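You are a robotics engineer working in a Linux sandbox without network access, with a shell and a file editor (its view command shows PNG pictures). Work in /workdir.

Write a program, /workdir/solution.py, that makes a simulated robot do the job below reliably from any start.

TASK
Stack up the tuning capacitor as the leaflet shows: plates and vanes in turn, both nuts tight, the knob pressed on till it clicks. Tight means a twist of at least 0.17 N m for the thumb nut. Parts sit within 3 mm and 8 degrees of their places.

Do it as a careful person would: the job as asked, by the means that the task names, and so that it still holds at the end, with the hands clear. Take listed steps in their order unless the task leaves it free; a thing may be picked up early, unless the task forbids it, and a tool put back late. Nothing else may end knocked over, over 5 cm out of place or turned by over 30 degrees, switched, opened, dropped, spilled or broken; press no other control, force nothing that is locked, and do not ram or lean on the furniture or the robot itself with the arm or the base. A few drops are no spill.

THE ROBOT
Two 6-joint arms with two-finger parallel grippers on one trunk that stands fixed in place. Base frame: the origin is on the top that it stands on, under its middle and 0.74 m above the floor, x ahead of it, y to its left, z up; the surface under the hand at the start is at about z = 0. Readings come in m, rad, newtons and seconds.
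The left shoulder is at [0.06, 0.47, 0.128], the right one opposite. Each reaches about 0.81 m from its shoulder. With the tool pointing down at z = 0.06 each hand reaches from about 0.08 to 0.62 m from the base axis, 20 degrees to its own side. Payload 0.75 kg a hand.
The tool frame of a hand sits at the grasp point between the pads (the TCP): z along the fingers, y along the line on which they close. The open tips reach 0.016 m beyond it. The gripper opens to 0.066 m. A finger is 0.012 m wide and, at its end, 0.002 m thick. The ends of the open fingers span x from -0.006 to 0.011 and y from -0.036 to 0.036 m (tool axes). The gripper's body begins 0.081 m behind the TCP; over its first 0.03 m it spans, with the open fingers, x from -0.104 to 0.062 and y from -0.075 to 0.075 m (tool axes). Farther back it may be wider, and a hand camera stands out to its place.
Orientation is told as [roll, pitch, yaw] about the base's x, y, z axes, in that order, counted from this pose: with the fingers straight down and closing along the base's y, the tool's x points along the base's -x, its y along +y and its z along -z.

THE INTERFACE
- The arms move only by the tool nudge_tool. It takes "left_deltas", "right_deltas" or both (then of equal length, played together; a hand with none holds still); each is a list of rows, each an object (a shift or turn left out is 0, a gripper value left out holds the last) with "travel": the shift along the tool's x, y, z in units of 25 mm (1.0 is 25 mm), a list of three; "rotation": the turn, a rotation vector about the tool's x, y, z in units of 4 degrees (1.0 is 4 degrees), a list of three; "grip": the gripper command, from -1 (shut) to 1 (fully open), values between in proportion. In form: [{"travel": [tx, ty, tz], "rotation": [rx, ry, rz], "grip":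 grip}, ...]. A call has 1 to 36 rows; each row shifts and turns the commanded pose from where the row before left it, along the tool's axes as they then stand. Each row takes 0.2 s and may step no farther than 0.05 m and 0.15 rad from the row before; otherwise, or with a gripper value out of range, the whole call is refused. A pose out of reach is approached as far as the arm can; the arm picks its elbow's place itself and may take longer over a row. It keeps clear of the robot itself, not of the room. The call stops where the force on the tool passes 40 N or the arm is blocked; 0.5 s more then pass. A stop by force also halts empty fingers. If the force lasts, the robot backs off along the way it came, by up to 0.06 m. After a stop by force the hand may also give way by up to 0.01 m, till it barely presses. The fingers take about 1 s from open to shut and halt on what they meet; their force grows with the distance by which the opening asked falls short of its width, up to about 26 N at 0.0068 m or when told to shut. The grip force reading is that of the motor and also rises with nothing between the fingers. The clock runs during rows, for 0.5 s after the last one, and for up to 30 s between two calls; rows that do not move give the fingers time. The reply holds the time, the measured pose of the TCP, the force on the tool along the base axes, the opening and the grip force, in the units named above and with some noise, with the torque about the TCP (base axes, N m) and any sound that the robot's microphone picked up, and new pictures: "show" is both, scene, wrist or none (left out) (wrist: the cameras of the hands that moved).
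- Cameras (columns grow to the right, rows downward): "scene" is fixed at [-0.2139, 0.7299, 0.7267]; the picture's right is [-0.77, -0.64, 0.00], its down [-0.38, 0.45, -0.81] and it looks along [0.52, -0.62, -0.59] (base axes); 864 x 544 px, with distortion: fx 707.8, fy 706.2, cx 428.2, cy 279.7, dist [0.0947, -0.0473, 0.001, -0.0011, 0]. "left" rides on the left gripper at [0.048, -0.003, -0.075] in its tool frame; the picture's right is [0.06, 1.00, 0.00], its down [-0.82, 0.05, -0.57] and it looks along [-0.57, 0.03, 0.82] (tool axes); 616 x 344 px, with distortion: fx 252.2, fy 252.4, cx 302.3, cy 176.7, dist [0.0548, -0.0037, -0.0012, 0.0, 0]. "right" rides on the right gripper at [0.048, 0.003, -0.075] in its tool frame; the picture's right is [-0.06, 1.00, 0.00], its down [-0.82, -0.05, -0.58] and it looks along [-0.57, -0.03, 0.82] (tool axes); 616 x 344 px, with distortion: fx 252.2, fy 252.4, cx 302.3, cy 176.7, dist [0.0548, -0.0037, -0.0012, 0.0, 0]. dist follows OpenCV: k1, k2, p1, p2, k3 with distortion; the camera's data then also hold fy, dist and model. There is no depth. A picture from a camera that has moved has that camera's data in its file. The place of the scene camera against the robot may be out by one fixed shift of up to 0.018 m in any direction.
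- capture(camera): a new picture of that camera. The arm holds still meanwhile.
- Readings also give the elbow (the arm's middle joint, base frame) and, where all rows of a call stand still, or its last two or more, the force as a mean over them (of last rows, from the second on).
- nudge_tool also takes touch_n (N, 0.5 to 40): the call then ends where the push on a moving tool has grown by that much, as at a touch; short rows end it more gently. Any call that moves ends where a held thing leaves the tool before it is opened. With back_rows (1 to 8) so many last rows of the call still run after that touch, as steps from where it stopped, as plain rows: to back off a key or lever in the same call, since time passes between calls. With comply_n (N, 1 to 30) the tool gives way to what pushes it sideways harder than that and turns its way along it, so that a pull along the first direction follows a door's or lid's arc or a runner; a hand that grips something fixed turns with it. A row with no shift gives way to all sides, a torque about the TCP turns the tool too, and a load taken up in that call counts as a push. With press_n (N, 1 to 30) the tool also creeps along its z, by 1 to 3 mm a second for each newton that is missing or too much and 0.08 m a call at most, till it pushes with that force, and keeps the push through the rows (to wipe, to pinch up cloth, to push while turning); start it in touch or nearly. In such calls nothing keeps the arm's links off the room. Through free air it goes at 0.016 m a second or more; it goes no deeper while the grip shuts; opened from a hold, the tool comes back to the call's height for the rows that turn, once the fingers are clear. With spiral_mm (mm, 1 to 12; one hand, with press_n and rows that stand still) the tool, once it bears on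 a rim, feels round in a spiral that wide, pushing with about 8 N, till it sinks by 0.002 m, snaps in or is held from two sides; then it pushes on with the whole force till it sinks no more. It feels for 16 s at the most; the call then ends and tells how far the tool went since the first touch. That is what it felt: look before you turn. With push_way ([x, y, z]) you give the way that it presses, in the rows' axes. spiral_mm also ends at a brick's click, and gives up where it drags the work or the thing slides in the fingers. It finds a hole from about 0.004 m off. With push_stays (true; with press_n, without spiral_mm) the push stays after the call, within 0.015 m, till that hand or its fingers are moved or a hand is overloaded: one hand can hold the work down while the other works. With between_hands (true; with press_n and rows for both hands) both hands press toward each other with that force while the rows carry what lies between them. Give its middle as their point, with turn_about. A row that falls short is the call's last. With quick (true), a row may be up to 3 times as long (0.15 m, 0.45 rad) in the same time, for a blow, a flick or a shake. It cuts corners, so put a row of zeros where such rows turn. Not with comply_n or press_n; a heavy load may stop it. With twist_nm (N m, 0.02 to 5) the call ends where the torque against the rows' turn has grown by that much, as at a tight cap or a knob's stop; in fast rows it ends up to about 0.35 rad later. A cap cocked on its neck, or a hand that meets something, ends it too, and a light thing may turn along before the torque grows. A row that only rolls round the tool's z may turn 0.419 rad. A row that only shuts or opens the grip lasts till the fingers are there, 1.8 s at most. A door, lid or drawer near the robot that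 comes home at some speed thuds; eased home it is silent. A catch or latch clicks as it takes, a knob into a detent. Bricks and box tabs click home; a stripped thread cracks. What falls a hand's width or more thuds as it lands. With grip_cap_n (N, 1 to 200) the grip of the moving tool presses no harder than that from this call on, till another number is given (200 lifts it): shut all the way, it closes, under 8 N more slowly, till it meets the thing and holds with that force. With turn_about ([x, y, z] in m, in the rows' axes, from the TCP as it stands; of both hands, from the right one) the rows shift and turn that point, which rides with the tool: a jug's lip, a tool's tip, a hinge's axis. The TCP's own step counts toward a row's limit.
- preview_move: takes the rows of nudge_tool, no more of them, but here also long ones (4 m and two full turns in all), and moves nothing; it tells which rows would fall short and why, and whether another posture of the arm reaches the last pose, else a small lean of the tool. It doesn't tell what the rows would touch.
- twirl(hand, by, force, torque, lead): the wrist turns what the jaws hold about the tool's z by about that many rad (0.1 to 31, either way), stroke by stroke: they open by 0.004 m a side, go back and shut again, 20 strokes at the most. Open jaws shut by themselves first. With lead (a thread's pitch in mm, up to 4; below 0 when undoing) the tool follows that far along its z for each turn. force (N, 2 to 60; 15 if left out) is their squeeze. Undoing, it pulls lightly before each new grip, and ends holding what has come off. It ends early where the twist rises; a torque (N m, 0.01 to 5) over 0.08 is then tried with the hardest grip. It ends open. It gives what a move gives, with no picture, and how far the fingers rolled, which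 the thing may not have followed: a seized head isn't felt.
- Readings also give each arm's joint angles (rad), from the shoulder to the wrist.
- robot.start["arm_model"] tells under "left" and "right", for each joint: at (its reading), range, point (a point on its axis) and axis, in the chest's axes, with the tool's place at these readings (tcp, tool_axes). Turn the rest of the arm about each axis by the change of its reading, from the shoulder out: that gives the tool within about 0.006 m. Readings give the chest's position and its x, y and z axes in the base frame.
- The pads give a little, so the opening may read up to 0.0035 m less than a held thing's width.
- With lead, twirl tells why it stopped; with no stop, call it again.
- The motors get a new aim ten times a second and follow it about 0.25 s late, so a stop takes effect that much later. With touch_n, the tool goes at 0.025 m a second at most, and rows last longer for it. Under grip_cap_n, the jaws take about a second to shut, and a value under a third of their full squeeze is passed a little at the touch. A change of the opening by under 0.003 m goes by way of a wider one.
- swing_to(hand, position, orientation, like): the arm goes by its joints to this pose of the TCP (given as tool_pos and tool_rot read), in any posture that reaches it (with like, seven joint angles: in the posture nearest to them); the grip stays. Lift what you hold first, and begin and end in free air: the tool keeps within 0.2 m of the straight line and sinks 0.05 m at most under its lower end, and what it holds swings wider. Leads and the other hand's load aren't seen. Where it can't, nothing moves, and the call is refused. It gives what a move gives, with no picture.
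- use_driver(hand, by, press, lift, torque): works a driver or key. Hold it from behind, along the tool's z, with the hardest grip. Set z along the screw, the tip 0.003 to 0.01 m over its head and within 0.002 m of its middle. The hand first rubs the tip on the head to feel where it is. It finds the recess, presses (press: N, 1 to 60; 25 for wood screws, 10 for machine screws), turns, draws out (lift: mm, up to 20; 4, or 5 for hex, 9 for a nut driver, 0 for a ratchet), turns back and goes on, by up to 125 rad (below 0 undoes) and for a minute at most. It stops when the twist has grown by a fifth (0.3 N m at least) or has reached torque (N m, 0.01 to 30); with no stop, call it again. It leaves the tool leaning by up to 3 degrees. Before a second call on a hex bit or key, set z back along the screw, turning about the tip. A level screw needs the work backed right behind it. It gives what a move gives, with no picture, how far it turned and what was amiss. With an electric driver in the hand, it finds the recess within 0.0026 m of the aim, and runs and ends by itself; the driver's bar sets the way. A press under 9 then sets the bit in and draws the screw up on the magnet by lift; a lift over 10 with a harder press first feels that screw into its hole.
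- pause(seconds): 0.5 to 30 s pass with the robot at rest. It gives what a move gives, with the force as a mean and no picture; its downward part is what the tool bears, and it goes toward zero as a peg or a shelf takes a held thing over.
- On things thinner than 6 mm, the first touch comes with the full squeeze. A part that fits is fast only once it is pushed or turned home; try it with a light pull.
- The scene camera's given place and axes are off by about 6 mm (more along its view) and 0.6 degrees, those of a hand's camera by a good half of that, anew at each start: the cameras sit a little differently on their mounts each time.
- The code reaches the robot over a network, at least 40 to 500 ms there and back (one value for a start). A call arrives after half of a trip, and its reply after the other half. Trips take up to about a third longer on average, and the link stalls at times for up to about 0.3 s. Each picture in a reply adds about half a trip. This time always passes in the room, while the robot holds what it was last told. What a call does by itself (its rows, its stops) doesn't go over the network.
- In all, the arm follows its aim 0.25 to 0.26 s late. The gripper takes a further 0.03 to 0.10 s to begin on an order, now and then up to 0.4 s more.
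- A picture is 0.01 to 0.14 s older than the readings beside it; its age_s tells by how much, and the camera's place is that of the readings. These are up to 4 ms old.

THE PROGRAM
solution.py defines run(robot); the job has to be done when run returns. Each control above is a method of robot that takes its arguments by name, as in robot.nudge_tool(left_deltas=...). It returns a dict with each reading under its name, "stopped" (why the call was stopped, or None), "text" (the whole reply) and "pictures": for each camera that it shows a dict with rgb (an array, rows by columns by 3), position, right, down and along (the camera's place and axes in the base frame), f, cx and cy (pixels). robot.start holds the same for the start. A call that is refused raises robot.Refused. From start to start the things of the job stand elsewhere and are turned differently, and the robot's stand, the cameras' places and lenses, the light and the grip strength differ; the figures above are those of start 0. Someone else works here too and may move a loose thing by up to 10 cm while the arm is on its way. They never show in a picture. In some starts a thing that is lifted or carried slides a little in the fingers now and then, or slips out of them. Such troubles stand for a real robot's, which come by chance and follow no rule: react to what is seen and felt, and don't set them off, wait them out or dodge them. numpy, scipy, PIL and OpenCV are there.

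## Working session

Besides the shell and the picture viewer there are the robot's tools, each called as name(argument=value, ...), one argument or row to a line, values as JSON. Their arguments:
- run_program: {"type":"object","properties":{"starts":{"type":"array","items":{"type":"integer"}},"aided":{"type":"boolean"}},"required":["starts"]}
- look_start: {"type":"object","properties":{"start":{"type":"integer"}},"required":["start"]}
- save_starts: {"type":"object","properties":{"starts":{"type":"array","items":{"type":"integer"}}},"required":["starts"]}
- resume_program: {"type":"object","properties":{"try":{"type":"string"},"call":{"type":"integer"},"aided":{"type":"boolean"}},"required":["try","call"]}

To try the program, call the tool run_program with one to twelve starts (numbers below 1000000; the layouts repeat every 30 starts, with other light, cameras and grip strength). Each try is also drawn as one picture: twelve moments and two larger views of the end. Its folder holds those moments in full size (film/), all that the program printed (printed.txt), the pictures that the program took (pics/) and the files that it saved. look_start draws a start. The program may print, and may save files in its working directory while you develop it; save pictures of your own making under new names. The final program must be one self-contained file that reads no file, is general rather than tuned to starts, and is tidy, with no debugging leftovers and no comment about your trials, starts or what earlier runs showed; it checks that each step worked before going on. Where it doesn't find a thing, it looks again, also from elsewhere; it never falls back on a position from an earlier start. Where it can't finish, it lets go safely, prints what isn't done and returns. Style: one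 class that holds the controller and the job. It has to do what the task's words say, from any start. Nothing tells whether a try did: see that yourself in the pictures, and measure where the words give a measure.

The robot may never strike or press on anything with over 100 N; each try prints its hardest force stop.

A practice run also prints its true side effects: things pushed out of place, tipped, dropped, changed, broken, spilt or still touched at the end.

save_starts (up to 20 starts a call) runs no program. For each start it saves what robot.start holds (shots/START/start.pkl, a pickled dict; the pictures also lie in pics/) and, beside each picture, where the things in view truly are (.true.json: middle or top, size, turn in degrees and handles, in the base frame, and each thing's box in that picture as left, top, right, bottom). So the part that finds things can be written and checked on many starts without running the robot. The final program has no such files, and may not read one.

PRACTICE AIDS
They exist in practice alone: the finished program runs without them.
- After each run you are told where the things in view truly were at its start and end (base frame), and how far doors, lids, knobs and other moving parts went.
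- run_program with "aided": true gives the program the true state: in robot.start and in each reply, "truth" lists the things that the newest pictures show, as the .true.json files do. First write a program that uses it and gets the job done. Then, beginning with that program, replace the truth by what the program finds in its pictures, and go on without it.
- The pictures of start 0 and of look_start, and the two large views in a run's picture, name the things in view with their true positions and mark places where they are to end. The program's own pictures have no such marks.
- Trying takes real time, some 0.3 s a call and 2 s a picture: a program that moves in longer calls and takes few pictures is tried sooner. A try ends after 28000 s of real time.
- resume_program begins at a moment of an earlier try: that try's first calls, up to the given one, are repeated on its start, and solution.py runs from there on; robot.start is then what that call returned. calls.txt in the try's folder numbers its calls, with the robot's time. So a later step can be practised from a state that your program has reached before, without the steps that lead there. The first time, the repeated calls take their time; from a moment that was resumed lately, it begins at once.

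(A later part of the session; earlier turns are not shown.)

```bash
cd /workdir; cat src/p_mount.py exp/a.py exp/full.py exp/dbg.py
```

```text
    # ------------------------------------------------------------ putting parts on

    def thread(self, arm, step):
        """Gets the carried part started on its pins and gives its seat as this arm sees it; else puts it down."""
        load, kind = arm.load, step.kind
        rise, angle = step.mouth - step.seat[2, 3], None

        def tool_at(height):
            return seat @ shift(z=rise + height) @ inv(load.T)

        for attempt in range(7):
            mounting = self.mounting(arm, step, load.T, load.width)
            if mounting is None:
                break
            if attempt == 0:
                angle = mounting.angle
                seat = self.base @ step.seat @ pose(rot_z(angle))
                high = readings_for(arm, tool_at(0.03))
                self.travel(arm, readings_for(arm, tool_at(0.012)) - (0, 0.035, 0, 0, 0, 0) if high is None else high, still=0)
            self.retreat(arm, tool_at(0.011), still=2, show='wrist')
            view = self.check_load(arm, 0.002)
            if view is None:
                return None
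            base = self.base_below(view)
            if base is None and not self.base_fresh:
                self.put_down(arm, [apply(self.base, corner) for corner in itertools.product((-0.08, 0.08), (-0.08, 0.08), [0])])
                self.find_base_again()
                return None
            seat = (self.base if base is None else base) @ step.seat @ pose(rot_z(angle))
            aside = shift(*(0.0009 * (attempt > 1) * rot_z(2.4 * attempt)[:, 0]))
            q = readings_for(arm, aside @ tool_at(0))
            if q is None:
                break
            dip = np.array([0, 1 / norm(tool_at(0)[:2, 3] - arm.shoulder[:2]), 0, 0, 0, 0])
            self.settle(arm, q - 0.006 * dip, apply(load.T, kind.holes), kind.aim_within / 2)
            before = load.T
            self.say('over', self.offsets(arm, seat @ shift(z=rise)))  #dbg
            self.send(arm, [arm.aim + kind.plunge * dip], stride=0.003, still=2, show='wrist')
            if self.check_load(arm, 0.002) is None:
                return None
            holes = apply(inv(seat @ shift(z=rise)) @ true_tool(arm, arm.q) @ load.T, kind.holes)
            tipped = norm(np.cross(before[:3, 2], load.T[:3, 2]))
            self.say('plunged', self.offsets(arm, seat @ shift(z=rise)), tipped, self.reply[arm.hand + '_force'])  #dbg
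            if holes[:, 2].max() < -kind.started and tipped < 0.06 + 0.06 * kind.round:
                return seat
            self.send(arm, [arm.aim - (kind.plunge + 0.018) * dip], stride=0.005, still=0)
        self.put_down(arm, taker=self.nearest_arm(step, arm))
        return None

    def nearest_arm(self, step, preferred):
        """The preferred arm if the seat of this step is well within its reach, else the nearer one."""
        def distance(arm):
            return np.linalg.norm(apply(self.base @ step.seat, step.kind.holes * 0.75)[:, :2] - arm.shoulder[:2], axis=1).min()

        return preferred if distance(preferred) < 0.55 else min(self.arms, key=distance)

    def offsets(self, arm, T):  #dbg
        return (apply(inv(T) @ true_tool(arm, arm.q) @ arm.load.T, arm.load.kind.holes) - arm.load.kind.holes).ravel() * 1e3  #dbg

    def lower(self, arm, step, seat):
        """Lets a started part down to its seat, in stages; where it catches, it is eased up and turned a little."""
        def height():
            return apply(inv(seat) @ true_tool(arm, arm.q) @ arm.load.T, step.kind.holes)[:, 2].mean()

        def go(a, b, yaw, **options):
            return self.slide(arm, *(seat @ flat(0, 0, yaw, z) @ inv(arm.load.T) for z in (a, b)), step=0.006, **options)

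        goals = [-0.002]
        if step.kind is VANE and step.seat[2, 3] < SQUARE_TOP - 0.015 and height() > SQUARE_TOP - step.seat[2, 3] - 0.005:
            goals.insert(0, SQUARE_TOP - 0.011 - step.seat[2, 3])
        for goal in goals:
            for yaw in np.array([0, 0, 0.06, -0.06, 0.12, -0.12]) * (step.kind is VANE):
                go(height(), goal, yaw)
                self.say('lowered', goal, self.offsets(arm, seat), self.reply[arm.hand + '_force'])  #dbg
                if height() < max(goal, 0) + 0.0065 or step.kind is KNOB:
                    break
                go(height(), height() + 0.006, yaw, still=2)
                self.inspect_load(self.look(arm), 0.002)
        if step.kind is KNOB and not self.clicked():
            self.send(arm, [], still=8, press_n=11)

    def widest_opening(self, T, width):
        pins = apply(self.base, PINS)
        return width + max((0.016, 0.012, 0.009), key=lambda more: min(hand_gap(T, width + more, pins), 0.002) + more / 10)

    def release(self, arm):
        """Opens as wide as the pins allow and draws the hand up."""
        load, arm.load = arm.load, None
        if not arm.aim_known:
            self.swing(arm, arm.q)
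        self.set_grip(arm, self.widest_opening(true_tool(arm, arm.q), load.width))
        self.rise(arm, SHAFT_TOP + 0.028, still=0)

    def on_pins(self, view, step):
        """The fit of a step's part on its pins, relative to its seat; None if nothing like it is there."""
        base, kind = self.base_below(view), step.kind
        seat = inv(view.T) @ (self.base if base is None else base) @ step.seat
        heights = np.arange(0, step.mouth + 0.004 - step.seat[2, 3], 0.003)
        fits = [fit_shape(view, kind.shape, seat @ shift(z=z), (0.0006, 0.0006, 0.003, 0.04, 0.04, 0.05), (3, 2, 1.5)) for z in heights]
        if kind is VANE:
            fits += [fit_shape(view, kind.shape, seat @ flat(0, 0, yaw, z), (0.0006, 0.0006, 0.003, 0.04, 0.04, 0.1))
                     for yaw in (-0.3, -0.15, 0.15, 0.3) for z in heights[np.abs(heights + step.seat[2, 3] - SQUARE_TOP) < 0.006]]
        fit = max(fits, key=lambda fit: fit.score)
        self.say('SEAT', kind.name, fit.score, fit.count, twist_of(inv(seat) @ fit.T) * 1e3, colour_merit(view, kind, view.T @ fit.T), [round(f.score, 2) for f in fits])  #dbg
        if fit.score < 0.45 or fit.count < 20 or colour_merit(view, kind, view.T @ fit.T) < -0.55:
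            return None
        T = inv(seat) @ fit.T
        home = apply(T, kind.holes)[:, 2].max() < 0.0028 and tilt_of(T) < 0.11 and (kind.round or abs(yaw_of(T)) < 0.11)
        return Record(T=T, score=fit.score, home=home)

    def check_seat(self, arm, step):
        """How a step's part sits on its pins: as the hand over it sees it, and from other sides if that is unclear."""
        seen = [self.on_pins(self.look(arm, grip=OPEN), step)]
        if seen[0] is None or seen[0].score < 0.6 or not seen[0].home:
            seen += [self.on_pins(view, step) for view in self.look_around(apply(self.base, step.seat[:3, 3]), 0.19, 2)]
        return max((fit for fit in seen if fit is not None and fit.score > 0.53), key=lambda fit: fit.score, default=None)

    def reseat(self, arm, step, held, seen):
        """Takes hold again of a part that hangs on its pins, in the grip that it came in, and lowers it anew."""
        goal = self.base @ step.seat @ seen.T @ inv(held.T)
        above = shift(z=SHAFT_TOP + 0.028 + TIP - goal[2, 3]) @ goal
        if readings_for(arm, goal) is None or readings_for(arm, above) is None:
            return
        self.make_way(arm)
        self.travel(arm, readings_for(arm, above), grip=self.widest_opening(goal, held.width))
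        self.slide(arm, above, goal, step=0.007)
        self.set_grip(arm, 0)
        arm.load = held
        if abs(arm.width - held.width) < 0.004 and self.inspect_load(self.look(arm), 0.004):
            self.lower(arm, step, self.base @ step.seat @ pose(rot_z(yaw_of(seen.T) * step.kind.round)))
        self.release(arm)

    # ------------------------------------------------------------ the nuts and the knob

    def astride(self, arm, step, height, heading=None, seat=None):
        """Readings with the hand upright over a step's seat and its tips at height; heading counts from the base's x."""
        seat = self.base @ step.seat if seat is None else seat
        poses = [seat @ pose(rot_z(a) @ DOWN, (0, 0, height + TIP)) @ shift(x=-0.002 * (heading is not None))
                 for a in (np.arange(6) if heading is None else (heading, heading + np.pi))]
        readings = [q for q in (readings_for(arm, T) for T in poses) if q is not None]
        return min(readings, key=lambda q: abs(q[5]) - 20 * min(self.clearance(arm, q, 0.034, None, False), 0.02), default=None)

    def run_down(self, arm, step, seat, turns):
        """Spins a nut down its post in long strokes, till it has had its turns or stiffens; tells whether it is there."""
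        q = self.astride(arm, step, 0.005, seat=seat)
        low, high = (max(a for a in np.arange(0, 2.76, 0.25)
                         if all(self.clearance(arm, np.r_[q[:5], side * b], 0.034, None, False) > 0.005 for b in np.arange(0.25, a + 0.1, 0.25)))
                     for side in (-1, 1))
        done = 0.0
        for stroke in range(int(3 + 7 * turns / max(low + high, 1))):
            off = (inv(seat) @ true_tool(arm, arm.q))[:3, 3] - (0, 0, 0.005 + TIP)
            if norm(off) > 0.0025 or not arm.aim_known:
                self.set_grip(arm, 0.034)
                if not arm.aim_known:
                    self.swing(arm, arm.q)
                self.move(arm, [np.r_[q[:5], arm.q[5]]], stride=0.004)
            self.roll(arm, -low, 0.034)
            free = self.roll(arm, high, 0, twist_nm=0.16, **self.dbg_show)
            done += (arm.q[5] + low) / (2 * np.pi)
            self.say('stroke', done, off * 1e3, arm.width, self.reply[arm.hand + '_wrist_torque'], self.reply[arm.hand + '_grasp_force'], self.nut_truth(step))  #dbg
            if arm.width < 0.02:
                return False
            if done > turns or (not free and done > turns - 1.2):
                break
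        return True

    def twist_tight(self, arm, step, seat):
        """Twists a seated nut on in short strokes, the fingertips bearing on the end plate; tells whether it got tight."""
        q = self.astride(arm, step, 0.004, 0.7, seat)
        for stroke in range(5):
            self.set_grip(arm, 0.031)
            self.swing(arm, arm.q)
            self.move(arm, [np.r_[q[:5], arm.q[5]] - (0, 0.008, 0, 0, 0, 0), q - (0, 0.008, 0, 0, 0, 0), q], stride=0.03)
            self.send(arm, [], still=8, press_n=6)
            free = self.roll(arm, arm.aim[5] + 1.0, 0, step=0.12, twist_nm=0.27, press_n=6, **self.dbg_show)
            self.say('twist', free, arm.q[5] - q[5], (inv(true_tool(arm, arm.q)) @ seat)[:3, 3] * 1e3, arm.width, self.reply[arm.hand + '_wrist_torque'], self.nut_truth(step))  #dbg
            if not free and 'torque' in self.reply['stopped']:
                return True
        return False

    def tighten(self, arm, step, seat, turns=6.3):
        """Screws down the nut that the hand is at, and lets go of it; tells whether it took the full twist."""
        arm.load = None
        tight = self.run_down(arm, step, seat, turns) and self.twist_tight(arm, step, seat)
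        self.set_grip(arm, 0.036)
        self.rise(arm, SHAFT_TOP + 0.028, still=0)
        return tight

    def clicked(self):
        return max(self.sounds.rfind('snap'), self.sounds.rfind('click')) > self.sounds.rfind('pop')

    def press_knob(self, arm, step):
        """Pushes the knob on with the shut fingers, harder each time, till it clicks."""
        above, onto = (self.astride(arm, step, height, 0.0) for height in (0.05, 0.03))
        if above is None or onto is None:
            return
        self.make_way(arm)
        self.travel(arm, above, grip=0.008)
        self.move(arm, [onto], stride=0.006)
        for force in (10, 18, 28):
            self.send(arm, [], still=10, press_n=force)
            if self.clicked():
                break
        self.rise(arm, SHAFT_TOP + 0.03, still=0)
import os
def sample_body(j):
    rng=np.random.default_rng(int(os.getcwd().split('start')[-1]));arm=j.arms[0];out=[];t0=time.time()
    j.swing(arm,np.array([0,-.2,1.7,0,1.64,0]))
    while time.time()-t0<330 and len(out)<1500:
        r=rng.uniform(.09,.26);a=rng.uniform(-1.5,.6);lean=abs(rng.normal(0,.4));d=rng.uniform(-np.pi,np.pi)
        T=pose(turn(rot_z(d)[:,0]*lean)@rot_z(rng.uniform(-np.pi,np.pi))@DOWN,arm.shoulder*(1,1,0)+r*rot_z(a)[:,0]+UP*(.018+.05*(rng.random()<.3)))
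        q=readings_for(arm,T)
        if q is None or j.clearance(arm,q,.05)<-.012: continue
        mid=np.array([q[0],-.2,1.7,0,1.64,q[5]/2]);w=arm.width
        rows=rows_between([forward(arm.shoulder,x) for x in (arm.aim,mid,np.r_[mid[:5],q[5]],q)])
        try: t=j.robot.r.preview_move(left_deltas=rows)['text']
        except j.robot.Refused as e: t='refused '+str(e)
        out.append((q,w,t))
        if len(out)%100==0: j.set_grip(arm,rng.choice([.066,.056,.032]))
    pickle.dump(out,open('body.pkl','wb'));j.say('n',len(out),time.time()-t0)
def odd_parts(j):
    j.get_bearings()
    odd=[p for p in true_parts(list(j.robot.truth.values())) if p.kind.round and p.tilt>30]
    for t in odd:
        c=apply(t.T,t.kind.middle);j.say('ODD',t.kind.name,c,t.tilt)
        P=[p for p in j.parts if p.kind is t.kind and norm(apply(p.T,p.kind.middle)[:2]-c[:2])<.03]
        j.robot.tag='odd';j.look_around(c,.14,3);j.robot.tag='flip'
        if not P: j.say('NOT FOUND');continue
        part=P[0]
        for k in range(3):
            try:
                arm=j.pick(part);j.say('picked',arm and arm.hand,tilt_of(part.T)/DEG)
                if arm: j.put_down(arm)
            except Dropped: pass
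            near=[p for p in j.parts if p.kind is t.kind and (p is part or p.failures%1)]
            if not near: break
            part=near[-1];v=j.look_around(apply(part.T,t.kind.middle),.16,1)
            tr=[(x['centre'],x['tilt']) for x in j.reply['truth'] if KINDS.get(x['name']) is t.kind];j.say('NOW',part.T[:3,3],tr)
            if min(tr,key=lambda x:norm(x[0]-part.T[:3,3]))[1]<10: break
def run(robot):
    import traceback
    spy=Spy(robot);j=CapacitorJob(spy);spy.job=j;s=int(os.getcwd().split('start')[-1])
    try: sample_body(j) if s in(1,2) else odd_parts(j)
    except Exception: j.say(traceback.format_exc());print(traceback.format_exc())
    finally: spy.save()
def nut_truth(j,step):
    p=apply(j.base,step.seat[:3,3]);return [(t['centre'][2],t['yaw'],t['tilt']) for t in j.reply.get('truth') or [] if t['name']=='thumb nut' and norm(t['centre'][:2]-p[:2])<.02]
def stack_truth(j):
    j.say('TRUTH',sorted(near_truth(j,KINDS),key=lambda t:t[1][2])[-2:])
CapacitorJob.nut_truth=nut_truth;CapacitorJob.stack_truth=stack_truth;CapacitorJob.dbg_show={'show':'wrist'}
def run(robot):
    import traceback
    spy=Spy(robot);j=CapacitorJob(spy);spy.job=j
    try: j.run()
    except Exception: j.say(traceback.format_exc());print(traceback.format_exc())
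    finally: spy.save()


import pickle, time
class Spy:
    def __init__(s,r): s.r=r;s.start=r.start;s.Refused=r.Refused;s.log=[dict(r.start,tag='start')];s.tag='';s.extra={};s.txt=open('trace.txt','w');s.t0=time.time();s.np=0;s.truth={};s.job=None
    def __getattr__(s,n):
        def f(**k):
            r=getattr(s.r,n)(**k);e=dict(r,tag=s.tag,call=n,args={a:b for a,b in k.items() if 'deltas' not in a},**s.extra)
            if e.get('pictures'): e['pictures']={c:{k:v for k,v in p.items() if k!='rgb'} for c,p in e['pictures'].items()};s.np+=1
            if getattr(s,'job',None): e['state']=dict(errors={a.hand:a.errors for a in s.job.arms},base=s.job.base,load={a.hand:a.load and (a.load.kind.name,a.load.T) for a in s.job.arms})
            s.log.append(e)
            for k in r:
                if 'sound' in k or 'hear' in k: s.say('SOUND',k,r[k])
            if n not in('nudge_tool','swing_to','capture','preview_move'): s.say('TEXT',' | '.join(l for l in r['text'].split('\n') if not l.startswith(('left_','right_','chest'))))
            for t in r.get('truth') or []: s.truth[(t['name'],tuple(t['centre']))]=t
            return r
        return f
    def say(s,*a):
        def fm(x):
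            if isinstance(x,(tuple,list)): return '('+' '.join(map(fm,x))+')'
            if isinstance(x,np.ndarray): return '['+' '.join((f'{v:.1f}' if np.abs(x).max()>.99 else f'{v:.4f}') for v in x.ravel())+']'
            if isinstance(x,float): return f'{x:.4f}' if abs(x)<.1 else f'{x:.2f}'
            return str(x)
        s.txt.write(f'{len(s.log)-1} {s.log[-1].get("t",0):.0f}s '+' '.join(map(fm,a))+'\n');s.txt.flush()
    def save(s):
        s.say('real time',time.time()-s.t0,'cpu',time.process_time(),'pictures',s.np)
        s.log[0]['pictures']={c:{} for c in s.log[0].get('pictures',{})}
        pickle.dump(s.log,open('log.pkl','wb'))
np.set_printoptions(linewidth=200,suppress=True,precision=4)
CapacitorJob.say=lambda self,*a: self.robot.say(*a)
KINDS={'notched plate':PLATE,'brass vane':VANE,'ceramic end plate':END_PLATE,'red collar':COLLAR,'thumb nut':NUT,'fluted black knob':KNOB}
def true_parts(T):
    out=[]
    for t in T:
        if t['name'] in KINDS:
            k=KINDS[t['name']];R=rot_z(t['yaw']*DEG);m=k.middle*[1,1,0]+[0,0,t['size'][2]/2]
            p=new_part(k,pose(R,t['centre']-R@m));p.tilt=t['tilt']
            if not any(o.kind is k and norm(o.T[:3,3]-p.T[:3,3])<.01 for o in out): out.append(p)
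    return out

def resumed(robot,folder,call):
    L=pickle.load(open('/workdir/runs/'+folder+'/log.pkl','rb'));st=L[call]['state'];n=int(folder.split('start')[1])
    first=dict(L[0]);first['pictures']={}
    import json,glob
    for h in('left','right'):
        f=sorted(glob.glob(f'/workdir/runs/{folder}/pics/000_{h}.json'))[0];p=json.load(open(f));p['rgb']=cv2.imread(f[:-4]+'png')[...,::-1].copy();first['pictures'][h]=p
    spy=Spy(robot);spy.start=first;j=CapacitorJob(spy);spy.job=j;j.note(robot.start);j.base=st['base'];j.marks=[j.base];j.leaflet=flat(.6,0,0)
    for a in j.arms:
        a.errors=st['errors'][a.hand];a.aim=a.q;l=st['load'][a.hand]
        if l:
            k=[k for k in KINDS.values() if k.name==l[0]][0];a.load=Record(kind=k,T=l[1],width=a.width,part=new_part(k,np.eye(4)))
    return spy,j
def near_truth(j,names,r=.07):
    return [(t['name'][:7],np.array(t['centre'])*1e3,t['yaw'],t['tilt']) for t in j.robot.log[-1].get('truth',[]) if t['name'] in names and norm(np.subtract(t['centre'][:2],j.base[:2,3]))<r]
```

```bash
cd /workdir; cat src/b_shape.py src/c_view.py src/h_find.py
```

```text
# ---------------------------------------------------------------- edge models (built in mm, asked in m)

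def line(a, b, n):
    a, b = np.array(a, float), np.array(b, float)
    return a + ((np.arange(n) + 0.5) / n)[:, None] * (b - a), np.tile(unit(b - a), (n, 1))


def arc(centre, radius, n, a0=0.0, a1=2 * np.pi):
    a = a0 + (a1 - a0) * (np.arange(n) + 0.5) / n
    return centre + radius * np.c_[np.cos(a), np.sin(a)], np.sign(a1 - a0) * np.c_[-np.sin(a), np.cos(a)]


def rectangle(x0, x1, y0, y1, n, m):
    return [line((x0, y0), (x1, y0), n), line((x1, y0), (x1, y1), m),
            line((x1, y1), (x0, y1), n), line((x0, y1), (x0, y0), m)]


def within(x0, x1, y0, y1):
    return lambda x, y: np.minimum(np.minimum(x - x0, x1 - x), np.minimum(y - y0, y1 - y))


def new_shape(is_round=False):
    """A body of slabs and upright rods; an edge row holds point, tangent, side normal and the face it bounds."""
    return Record(edges=np.zeros((0, 10)), slabs=[], rods=[], round=is_round)


def add_rim(shape, curves, z, facing=0):
    for points, tangents in curves:
        zero = np.zeros(len(points))
        rows = np.c_[points, zero + z, tangents, zero, tangents[:, 1], -tangents[:, 0], zero, zero + facing]
        shape.edges = np.vstack([shape.edges, rows])


def add_line(shape, a, b, n):
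    shape.edges = np.vstack([shape.edges, np.hstack([*line(a, b, n), np.zeros((n, 4))])])


def add_slab(shape, curves, z0, z1, inside):
    add_rim(shape, curves, z1, 1)
    add_rim(shape, curves, z0, -1)
    shape.slabs.append((z0, z1, inside))


def add_rod(shape, centre, radius, z0, z1, around, along):
    if around:
        add_rim(shape, [arc(centre, radius, around)], z1, 1)
        add_rim(shape, [arc(centre, radius, around)], z0, -1)
    shape.rods.append((*centre, radius, z0, z1, along))


def hides(shape, points, eye, margin=-0.05):
    """Which points the body covers from eye, when it is grown by margin (mm)."""
    p = points / MM
    d = eye / MM - p
    d[np.abs(d[:, 2]) < 1e-6, 2] = 1e-6
    hidden = np.zeros(len(p), bool)
    for z0, z1, inside in shape.slabs:
        for z in (z0 + 0.1, (z0 + z1) / 2, z1 - 0.1):
            t = (z - p[:, 2]) / d[:, 2]
            hidden |= (t > 0) & (t < 1) & (inside(p[:, 0] + t * d[:, 0], p[:, 1] + t * d[:, 1]) > -margin)
    for x, y, radius, z0, z1, _ in shape.rods:
        ta, tb = (z0 + 0.1 - p[:, 2]) / d[:, 2], (z1 - 0.1 - p[:, 2]) / d[:, 2]
        low, high = np.maximum(np.minimum(ta, tb), 0), np.minimum(np.maximum(ta, tb), 1)
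        o = p[:, :2] - (x, y)
        t = np.clip(-(o * d[:, :2]).sum(1) / ((d[:, :2] ** 2).sum(1) + 1e-9), low, high)
        hidden |= (high > low) & (np.hypot(*(o + t[:, None] * d[:, :2]).T) < radius + margin)
    return hidden


def outline(shape, eye):
    """Edge points, their tangents, and which of them can be seen from eye."""
    e = eye / MM
    to_eye = e - shape.edges[:, :3]
    facing = shape.edges[:, 9]
    seen = [((shape.edges[:, 6:9] * to_eye).sum(1) > 0) | (facing * to_eye[:, 2] > 0) | (facing == 0)]
    points, tangents = [shape.edges[:, :3]], [shape.edges[:, 3:6]]
    for x, y, radius, z0, z1, along in shape.rods:
        distance = max(np.hypot(e[0] - x, e[1] - y), 1e-6)
        for side in (-1, 1):
            a = np.arctan2(e[1] - y, e[0] - x) + side * np.arccos(min(1, radius / distance))
            foot = (x + radius * np.cos(a), y + radius * np.sin(a))
            p, t = line((*foot, z0), (*foot, z1), along)
            points.append(p)
            tangents.append(t)
            seen.append(np.full(along, distance > radius))
    points = np.vstack(points) * MM
    return points, np.vstack(tangents), np.concatenate(seen) & ~hides(shape, points, eye)


POST_X, POST_Y, SHAFT_Y = 48.0, 13.75, -12.21


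def base_shape():
    shape = new_shape()
    slab, ceramic = (-78.36, 78.36, -60.78, 60.28), (-61.84, 61.84, -34.12, 37.57)
    add_slab(shape, rectangle(*slab, 40, 30), 10.3, 16.1, within(*slab))
    add_slab(shape, rectangle(*ceramic, 40, 24), 16.1, 22.8, within(*ceramic))
    add_rim(shape, rectangle(-50.1, 50.1, -57.4, -41.1, 24, 6), 16.3)
    for side in (-1, 1):
        add_rod(shape, (side * POST_X, POST_Y), 2.82, 22.8, 90.2, 0, 20)
        add_rim(shape, [arc((side * POST_X, POST_Y), 2.82, 12)], 22.8, -1)
        add_rim(shape, [arc((side * POST_X, POST_Y), 2.1, 12)], 91.8)
    half = 3.93
    add_rod(shape, (0, SHAFT_Y), half, 22.8, 70, 0, 0)
    add_rod(shape, (0, SHAFT_Y), 2.89, 72, 100, 0, 12)
    add_rim(shape, rectangle(-half, half, SHAFT_Y - half, SHAFT_Y + half, 3, 3), 22.8, -1)
    for x in (-half, half):
        for y in (SHAFT_Y - half, SHAFT_Y + half):
            add_line(shape, (x, y, 26), (x, y, 66), 10)
    return shape


def plate_shape():
    """The notched plate; its origin lies midway between the feet of its two bosses."""
    shape = new_shape()
    front, back, radius, notch = -22.62, 21.72, 15.83, (0, -23.17)
    a = np.arcsin((front - notch[1]) / radius)
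    x = radius * np.cos(a)
    curves = [line((-58, front), (-x, front), 16), arc(notch, radius, 20, np.pi - a, a),
              line((x, front), (58, front), 16), *rectangle(-58, 58, front, back, 40, 16)[1:]]
    sheet = within(-58, 58, front, back)
    add_slab(shape, curves, 3.2, 4.3, lambda u, v: np.minimum(sheet(u, v), np.hypot(u, v - notch[1]) - radius))
    for side in (-1, 1):
        add_rod(shape, (side * POST_X, 0), 8, 4.3, 12, 24, 3)
        add_rim(shape, [arc((side * POST_X, 0), 3.34, 14)], 12)
    return shape


def vane_shape():
    shape = new_shape()
    curves = [arc((0, 0), 40, 50, -np.pi / 2, np.pi / 2), line((0, 40), (0, 11.9), 12), line((0, -11.9), (0, -40), 12)]
    add_slab(shape, curves, 8.6, 10, lambda u, v: np.minimum(u, 40 - np.hypot(u, v)))
    add_rod(shape, (0, 0), 11.9, 0, 12, 32, 3)
    add_rim(shape, rectangle(-4.39, 4.39, -4.39, 4.39, 4, 4), 12)
    return shape


def end_plate_shape():
    """The ceramic end plate; its origin lies midway under its two post holes."""
    shape = new_shape()
    body = (-60, 60, -40, 14)
    add_slab(shape, rectangle(*body, 40, 18), 0, 8, within(*body))
    for centre in ((-POST_X, 0), (POST_X, 0), (0, SHAFT_Y - POST_Y)):
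        add_rim(shape, [arc(centre, 3.65, 12)], 8)
        add_rim(shape, [arc(centre, 3.65, 12)], 0)
    return shape


def round_shape(radius, low, high, bore):
    shape = new_shape(True)
    add_rod(shape, (0, 0), radius, low, high, 40, 4)
    for z in (low, high) if bore else ():
        add_rim(shape, [arc((0, 0), bore, 14)], z)
    return shape


def nut_shape():
    """The knurled disc of a thumb nut; its flank mirrors the mat, so its lower rim counts for less."""
    shape = new_shape(True)
    add_rod(shape, (0, 0), 12.05, 3, 13, 0, 3)
    add_rim(shape, [arc((0, 0), 12.05, 44)], 13, 1)
    add_rim(shape, [arc((0, 0), 12.05, 18)], 3, -1)
    add_rim(shape, [arc((0, 0), 3.33, 18)], 13)
    return shape


def finger_shape(width):
    """The sharp edges of both fingers, in the tool frame."""
    shape = new_shape()
    outer, inner = (7.95, 0.08, 17.5), (-2.24, -0.09, 17.05)
    for side in (-1, 1):
        for a, b, n in ((outer, inner, 10), (inner, (-21.26, 5.22, -35), 30), (outer, (16.09, 20.02, -25), 30)):
            add_line(shape, *((x, side * (y + width / 2 / MM), z) for x, y, z in (a, b)), n)
    return shape


# ---------------------------------------------------------------- pictures, and fitting edge models to them

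def view_of(picture):
    """A picture with its lens, its camera's pose T, and the mask of what is clear to see."""
    rgb = np.ascontiguousarray(picture['rgb'], np.uint8)
    u, _, vt = np.linalg.svd(np.array([picture['right'], picture['down'], picture['along']], float).T)
    clear = np.zeros(rgb.shape[:2], np.uint8)
    clear[4:-3, 3:-3] = 1
    return Record(rgb=rgb, image=rgb.astype(np.float32), clear=clear, responses=None,
                  f=np.array([picture['f'], picture.get('fy', picture['f'])], float),
                  c=np.array([picture['cx'], picture['cy']], float),
                  k=np.array(picture.get('dist', np.zeros(5)), float), T=pose(u @ vt, picture['position']))


def project(view, points):
    """Pixels of points that are given in the camera's frame."""
    z = np.maximum(points[..., 2], 1e-3)
    x, y = points[..., 0] / z, points[..., 1] / z
    r = np.minimum(x * x + y * y, 2.5)
    k1, k2, p1, p2, k3 = view.k
    g = 1 + r * (k1 + r * (k2 + r * k3))
    return np.stack([x * g + 2 * p1 * x * y + p2 * (r + 2 * x * x),
                     y * g + p1 * (r + 2 * y * y) + 2 * p2 * x * y], -1) * view.f + view.c


def ray(view, pixel):
    lens = np.array([[view.f[0], 0, view.c[0]], [0, view.f[1], view.c[1]], [0, 0, 1]])
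    return np.r_[cv2.undistortPoints(np.array(pixel, float).reshape(1, 1, 2), lens, view.k).ravel(), 1]


def shows(view, pixels):
    h, w = view.clear.shape
    p = np.clip(np.rint(pixels), 0, (w - 1, h - 1)).astype(int)
    return view.clear[p[..., 1], p[..., 0]] > 0


def contrast(difference):
    """Size of a colour difference, with hue counting for more than brightness."""
    grey = (difference[..., 0] + difference[..., 1] + difference[..., 2]) / 3
    hue = sum((difference[..., i] - grey) ** 2 for i in range(3))
    return np.sqrt(grey ** 2 + 2 * hue)


def seen_edges(view, shape, T, covers=()):
    """The edge points of shape at T (camera frame) that nothing hides, with their pixels and normals."""
    points, tangents, seen = outline(shape, inv(T)[:3, 3])
    placed = apply(T, points)
    for other, where in covers:
        back = inv(where)
        seen &= ~hides(other, apply(back, placed), back[:3, 3], 0.6)
    pixels, tangents = project(view, placed), tangents @ T[:3, :3].T
    end_on = np.abs((tangents * placed).sum(1)) > 0.95 * np.linalg.norm(placed, axis=1)
    seen &= shows(view, pixels) & (placed[:, 2] > 0.02) & ~end_on
    along = project(view, placed + tangents * 1e-4) - pixels
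    along /= np.linalg.norm(along, axis=1)[:, None] + 1e-9
    return points[seen], pixels[seen], np.c_[along[seen, 1], -along[seen, 0]]


def find_edges(view, pixels, normals, reach, spread):
    """Distance along each normal to the likeliest edge, and that edge's contrast (0: none)."""
    s = np.arange(-reach - 1, reach + 1.01, 0.5)
    middle = pixels[:, None] + normals[:, None] * s[None, :, None]
    profiles = []
    for side in (-1, 0, 1):
        grid = (middle + side * (normals[:, ::-1] * (1, -1))[:, None]).astype(np.float32)
        profiles.append(cv2.remap(view.image, grid[..., 0], grid[..., 1], cv2.INTER_CUBIC,
                                  borderMode=cv2.BORDER_REPLICATE))
    mean = sum(profiles) / 3
    across = contrast(mean[:, 2:] - mean[:, :-2])
    sideways = contrast(profiles[2] - profiles[0])[:, 2:-2] / 2
    a, b, c = across[:, :-2], across[:, 1:-1], across[:, 2:]
    s = s[2:-2]
    merit = ((b >= a) & (b > c) & (b > 3) & (sideways < 0.6 * b)) * np.sqrt(b) * np.exp(-0.5 * (s / spread) ** 2)
    i = merit.argmax(1)
    k = np.arange(len(pixels))
    a, b, c = a[k, i], b[k, i], c[k, i]
    offset = s[i] + np.clip(0.25 * (a - c) / np.minimum(a - 2 * b + c, -1e-6), -0.3, 0.3)
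    return offset, b * (merit[k, i] > 0)


NUDGES = np.array([twist(d) for d in np.eye(6) * 1e-5])


def fit_shape(view, shape, T, sigma, reaches=(4, 3, 2, 2, 1.5), covers=(), prior=None):
    """Fits the pose T (camera frame); sigma tells how far it may stray from prior, in the body's axes.

    Gives the pose, the share of its edges that were found, their number, and what they tell of the pose.
    For a round body all directions count alike, so that one straight edge does not pass for it.
    """
    prior = T if prior is None else prior
    stiffness = np.diag(1 / np.asarray(sigma, float) ** 2)
    information = np.zeros((6, 6))
    for reach in reaches:
        points, pixels, normals = seen_edges(view, shape, T, covers)
        if len(points) < 8:
            break
        offset, strength = find_edges(view, pixels, normals, np.ceil(reach), 0.6 * reach)
        steps = project(view, np.array([apply(T @ nudge, points) for nudge in NUDGES]))
        J = ((steps - pixels) * normals).sum(2).T / 1e-5
        stray = twist_of(inv(prior) @ T)
        x = np.zeros(6)
        for scale in (0.6 * reach, 0.35 * reach, 0.25 * reach):
            w = np.minimum(strength / 15, 1) / (1 + ((offset - J @ x) / scale) ** 2) ** 2 / (0.4 + scale) ** 2
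            information = J.T @ (w[:, None] * J)
            x = np.linalg.solve(information + stiffness, J.T @ (w * offset) - stiffness @ stray)
        T = T @ twist(x)
    points, pixels, normals = seen_edges(view, shape, T, covers)
    if len(points) < 8:
        return Record(T=T, score=0.0, count=0, information=np.zeros((6, 6)))
    offset, strength = find_edges(view, pixels, normals, 2, 1)
    alike = (np.abs(normals @ normals.T) > 0.92).sum(1) if shape.round else np.ones(len(points))
    score = np.average(np.minimum(strength / 8, 1) * np.exp(-0.5 * (offset / 0.7) ** 2), weights=1 / np.maximum(alike, 4))
    return Record(T=T, score=float(score), count=len(points), information=information)


def edge_responses(view):
    """For eight directions: how well each pixel lies on an edge with that normal."""
    if view.responses is None:
        smooth = cv2.GaussianBlur(view.image, (0, 0), 0.8)
        gx, gy = (cv2.Sobel(smooth, cv2.CV_32F, *d, scale=1 / 8) for d in ((1, 0), (0, 1)))
        strengths = [contrast(gx * np.float32(np.cos(a)) + gy * np.float32(np.sin(a)))
                     for a in np.arange(8) * np.pi / 8]
        peak = np.max(strengths, 0)
        crest = peak / (cv2.dilate(peak, np.ones((3, 3))) + 1e-3)
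        weight = peak ** 2 / (peak ** 2 + 25) * crest ** 2
        maps = [cv2.GaussianBlur(weight * (s / (peak + 1e-3)) ** 8, (0, 0), 1.2) for s in strengths]
        maps = np.array([np.minimum(2 * m, 1) for m in maps])
        view.responses = np.where(view.clear > 0, maps - 0.5 * maps.mean(0), 0.15).astype(np.float32)
    return view.responses


def search(view, shape, guesses, span, keep=4, covers=()):
    """Slides each guessed pose up to span pixels over the picture; gives the best ones, moved there."""
    span = int(np.ceil(span))
    padded = np.pad(edge_responses(view), ((0, 0), (span, span), (span, span)), constant_values=0.15)
    windows = np.lib.stride_tricks.sliding_window_view(padded, (2 * span + 1, 2 * span + 1), (1, 2))
    found = []
    for T in guesses:
        points, pixels, normals = seen_edges(view, shape, T, covers)
        if len(points) < 12:
            continue
        thin = slice(None, None, 1 + len(points) // 200)
        p = np.rint(pixels[thin]).astype(int)
        bins = np.rint(np.arctan2(normals[thin, 1], normals[thin, 0]) / np.pi * 8).astype(int) % 8
        scores = windows[bins, p[:, 1], p[:, 0]].mean(0)
        row, column = np.unravel_index(scores.argmax(), scores.shape)
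        middle = apply(T, points).mean(0)
        moved = ray(view, project(view, middle) + (column - span, row - span))
        found.append((scores[row, column], pose(align(unit(middle), unit(moved))) @ T))
    found.sort(key=lambda item: -item[0])
    return [T for _, T in found[:keep]]


# ---------------------------------------------------------------- finding things anywhere in a picture

FINE = 0.002


def from_above(view, z=0.012):
    """The picture redrawn on a square grid at height z, x along its rows; None if it shows no table."""
    shown = GRID[mat_at(view, GRID, 0.55) != 0]
    if len(shown) < 200:
        return None
    spans = [np.arange(low - 0.02, high + 0.02, FINE) for low, high in zip(shown.min(0)[:2], shown.max(0)[:2])]
    grid = np.stack(np.meshgrid(*spans, z, indexing='ij'), -1)[:, :, 0]
    pixels = project(view, apply(inv(view.T), grid)).astype(np.float32)
    smooth = cv2.GaussianBlur(view.image, (0, 0), 0.3 * FINE * view.f[0] / view.T[2, 3])
    return Record(view=view, grid=grid, image=cv2.remap(smooth, pixels[..., 0], pixels[..., 1], cv2.INTER_LINEAR),
                  clear=(mat_at(view, grid, 0.55) != 0).astype(np.uint8), allowed=None, responses=None)


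def colour_match(view, colours, kind):
    """Near 1 for colours that a kind can have; brightness, redness and yellowness are taken against the mat's."""
    red, green, blue = np.moveaxis(np.log(colours + 4) - view.mat_colour, -1, 0)
    traits = np.stack([green, red - green, green - blue], -1)
    low, high = np.transpose(kind.colour)
    excess = np.maximum(np.maximum(low - traits, traits - high), 0) / (0.15, 0.05, 0.05)
    return np.exp(-0.5 * (excess ** 2).sum(-1))


def silhouette(view, points):
    """The mask of the pixels that a convex body with these corners (base frame) covers."""
    mask, pixels = np.zeros_like(view.clear), project(view, apply(inv(view.T), points))
    if shows(view, pixels).any():
        cv2.fillConvexPoly(mask, cv2.convexHull(np.rint(np.clip(pixels, -2000, 2000)).astype(np.int32)), 1)
    return mask


def colour_merit(view, kind, T):
    """About 0 if a part at T (base frame) has its colour and that colour ends at its outline; else below."""
    body = silhouette(view, apply(T, kind.points))
    distance = cv2.distanceTransform(1 - body, cv2.DIST_L2, 3)
    inside, around = (body > 0) & (view.clear > 0), (distance > 1.5) & (distance < 2.5 + np.sqrt(body.sum()) / 4) & (view.clear > 0)
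    if not inside.any() or not around.any():
        return -1.0
    shares = [colour_match(view, view.image[where], kind).mean() for where in (inside, around)]
    return 0.6 * min(shares[0] - 0.6, 0.1) - (1.2 if kind is COLLAR else 0.5) * shares[1]


def peaks(scores, least, most):
    """The cells of the highest local maxima."""
    rows, columns = np.nonzero((scores >= cv2.dilate(scores, np.ones((11, 11)))) & (scores > least))
    order = np.argsort(-scores[rows, columns])[:most]
    return list(zip(rows[order], columns[order]))


def outline_match(above, kind):
    """For each cell: how well a level part with its middle there matches the edges, and at which turn."""
    edges = kind.shape.edges
    rims = edges[(edges[:, 9] >= 0) & (edges[:, 5] == 0) & (edges[:, 2] < 25)]
    rims = rims[::1 + len(rims) // 90]
    pad, (height, width) = int(kind.radius / FINE) + 2, above.clear.shape
    responses = np.pad(edge_responses(above), ((0, 0), (pad, pad), (pad, pad)), constant_values=0.15)
    best, yaws = np.zeros((height, width), np.float32), np.zeros((height, width))
    for yaw in np.arange(72) * 5 * DEG:
        cells = np.rint((rims[:, :3] * MM - kind.middle) @ rot_z(yaw).T / FINE).astype(int) + pad
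        normals = rims[:, 6:9] @ rot_z(yaw).T
        bins = np.rint(np.arctan2(normals[:, 0], normals[:, 1]) / np.pi * 8).astype(int) % 8
        scores = np.zeros_like(best)
        for index, (row, column, _) in zip(bins, cells):
            scores += responses[index, row:row + height, column:column + width]
        yaws[scores > best] = yaw
        best = np.maximum(best, scores)
    return best / len(rims), yaws


def open_at(above, point, radius):
    """Whether nearly all within radius of a point is open to be searched in this view from above."""
    near = np.linalg.norm(above.grid[..., :2] - point[:2], axis=-1) < radius
    return (above.allowed & near).sum() > 0.7 * np.pi * (radius / FINE) ** 2


def likely_places(above, kind, most):
    """Level poses in which a part may lie: flat kinds go by outline and colour, round ones by a spot of colour."""
    if not above.allowed.any():
        return []
    match = colour_match(above.view, above.image, kind).astype(np.float32)
    if kind.round:
        size = kind.points[:, 0].max() / FINE
        scores = cv2.GaussianBlur(match * above.allowed, (0, 0), 0.5 * size) - cv2.GaussianBlur(match, (0, 0), 1.4 * size)
        yaws = np.zeros_like(scores)
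    else:
        scores, yaws = outline_match(above, kind)
        scores *= 0.6 + 0.4 * np.minimum(1.5 * cv2.GaussianBlur(match * above.allowed, (0, 0), 5), 1)
    return [Record(view=above.view, T=flat(*above.grid[cell][:2], yaws[cell]) @ shift(*-kind.middle[:2]), merit=scores[cell])
            for cell in peaks(scores * above.allowed, 0.12 if kind.round else 0.25, most)]
```

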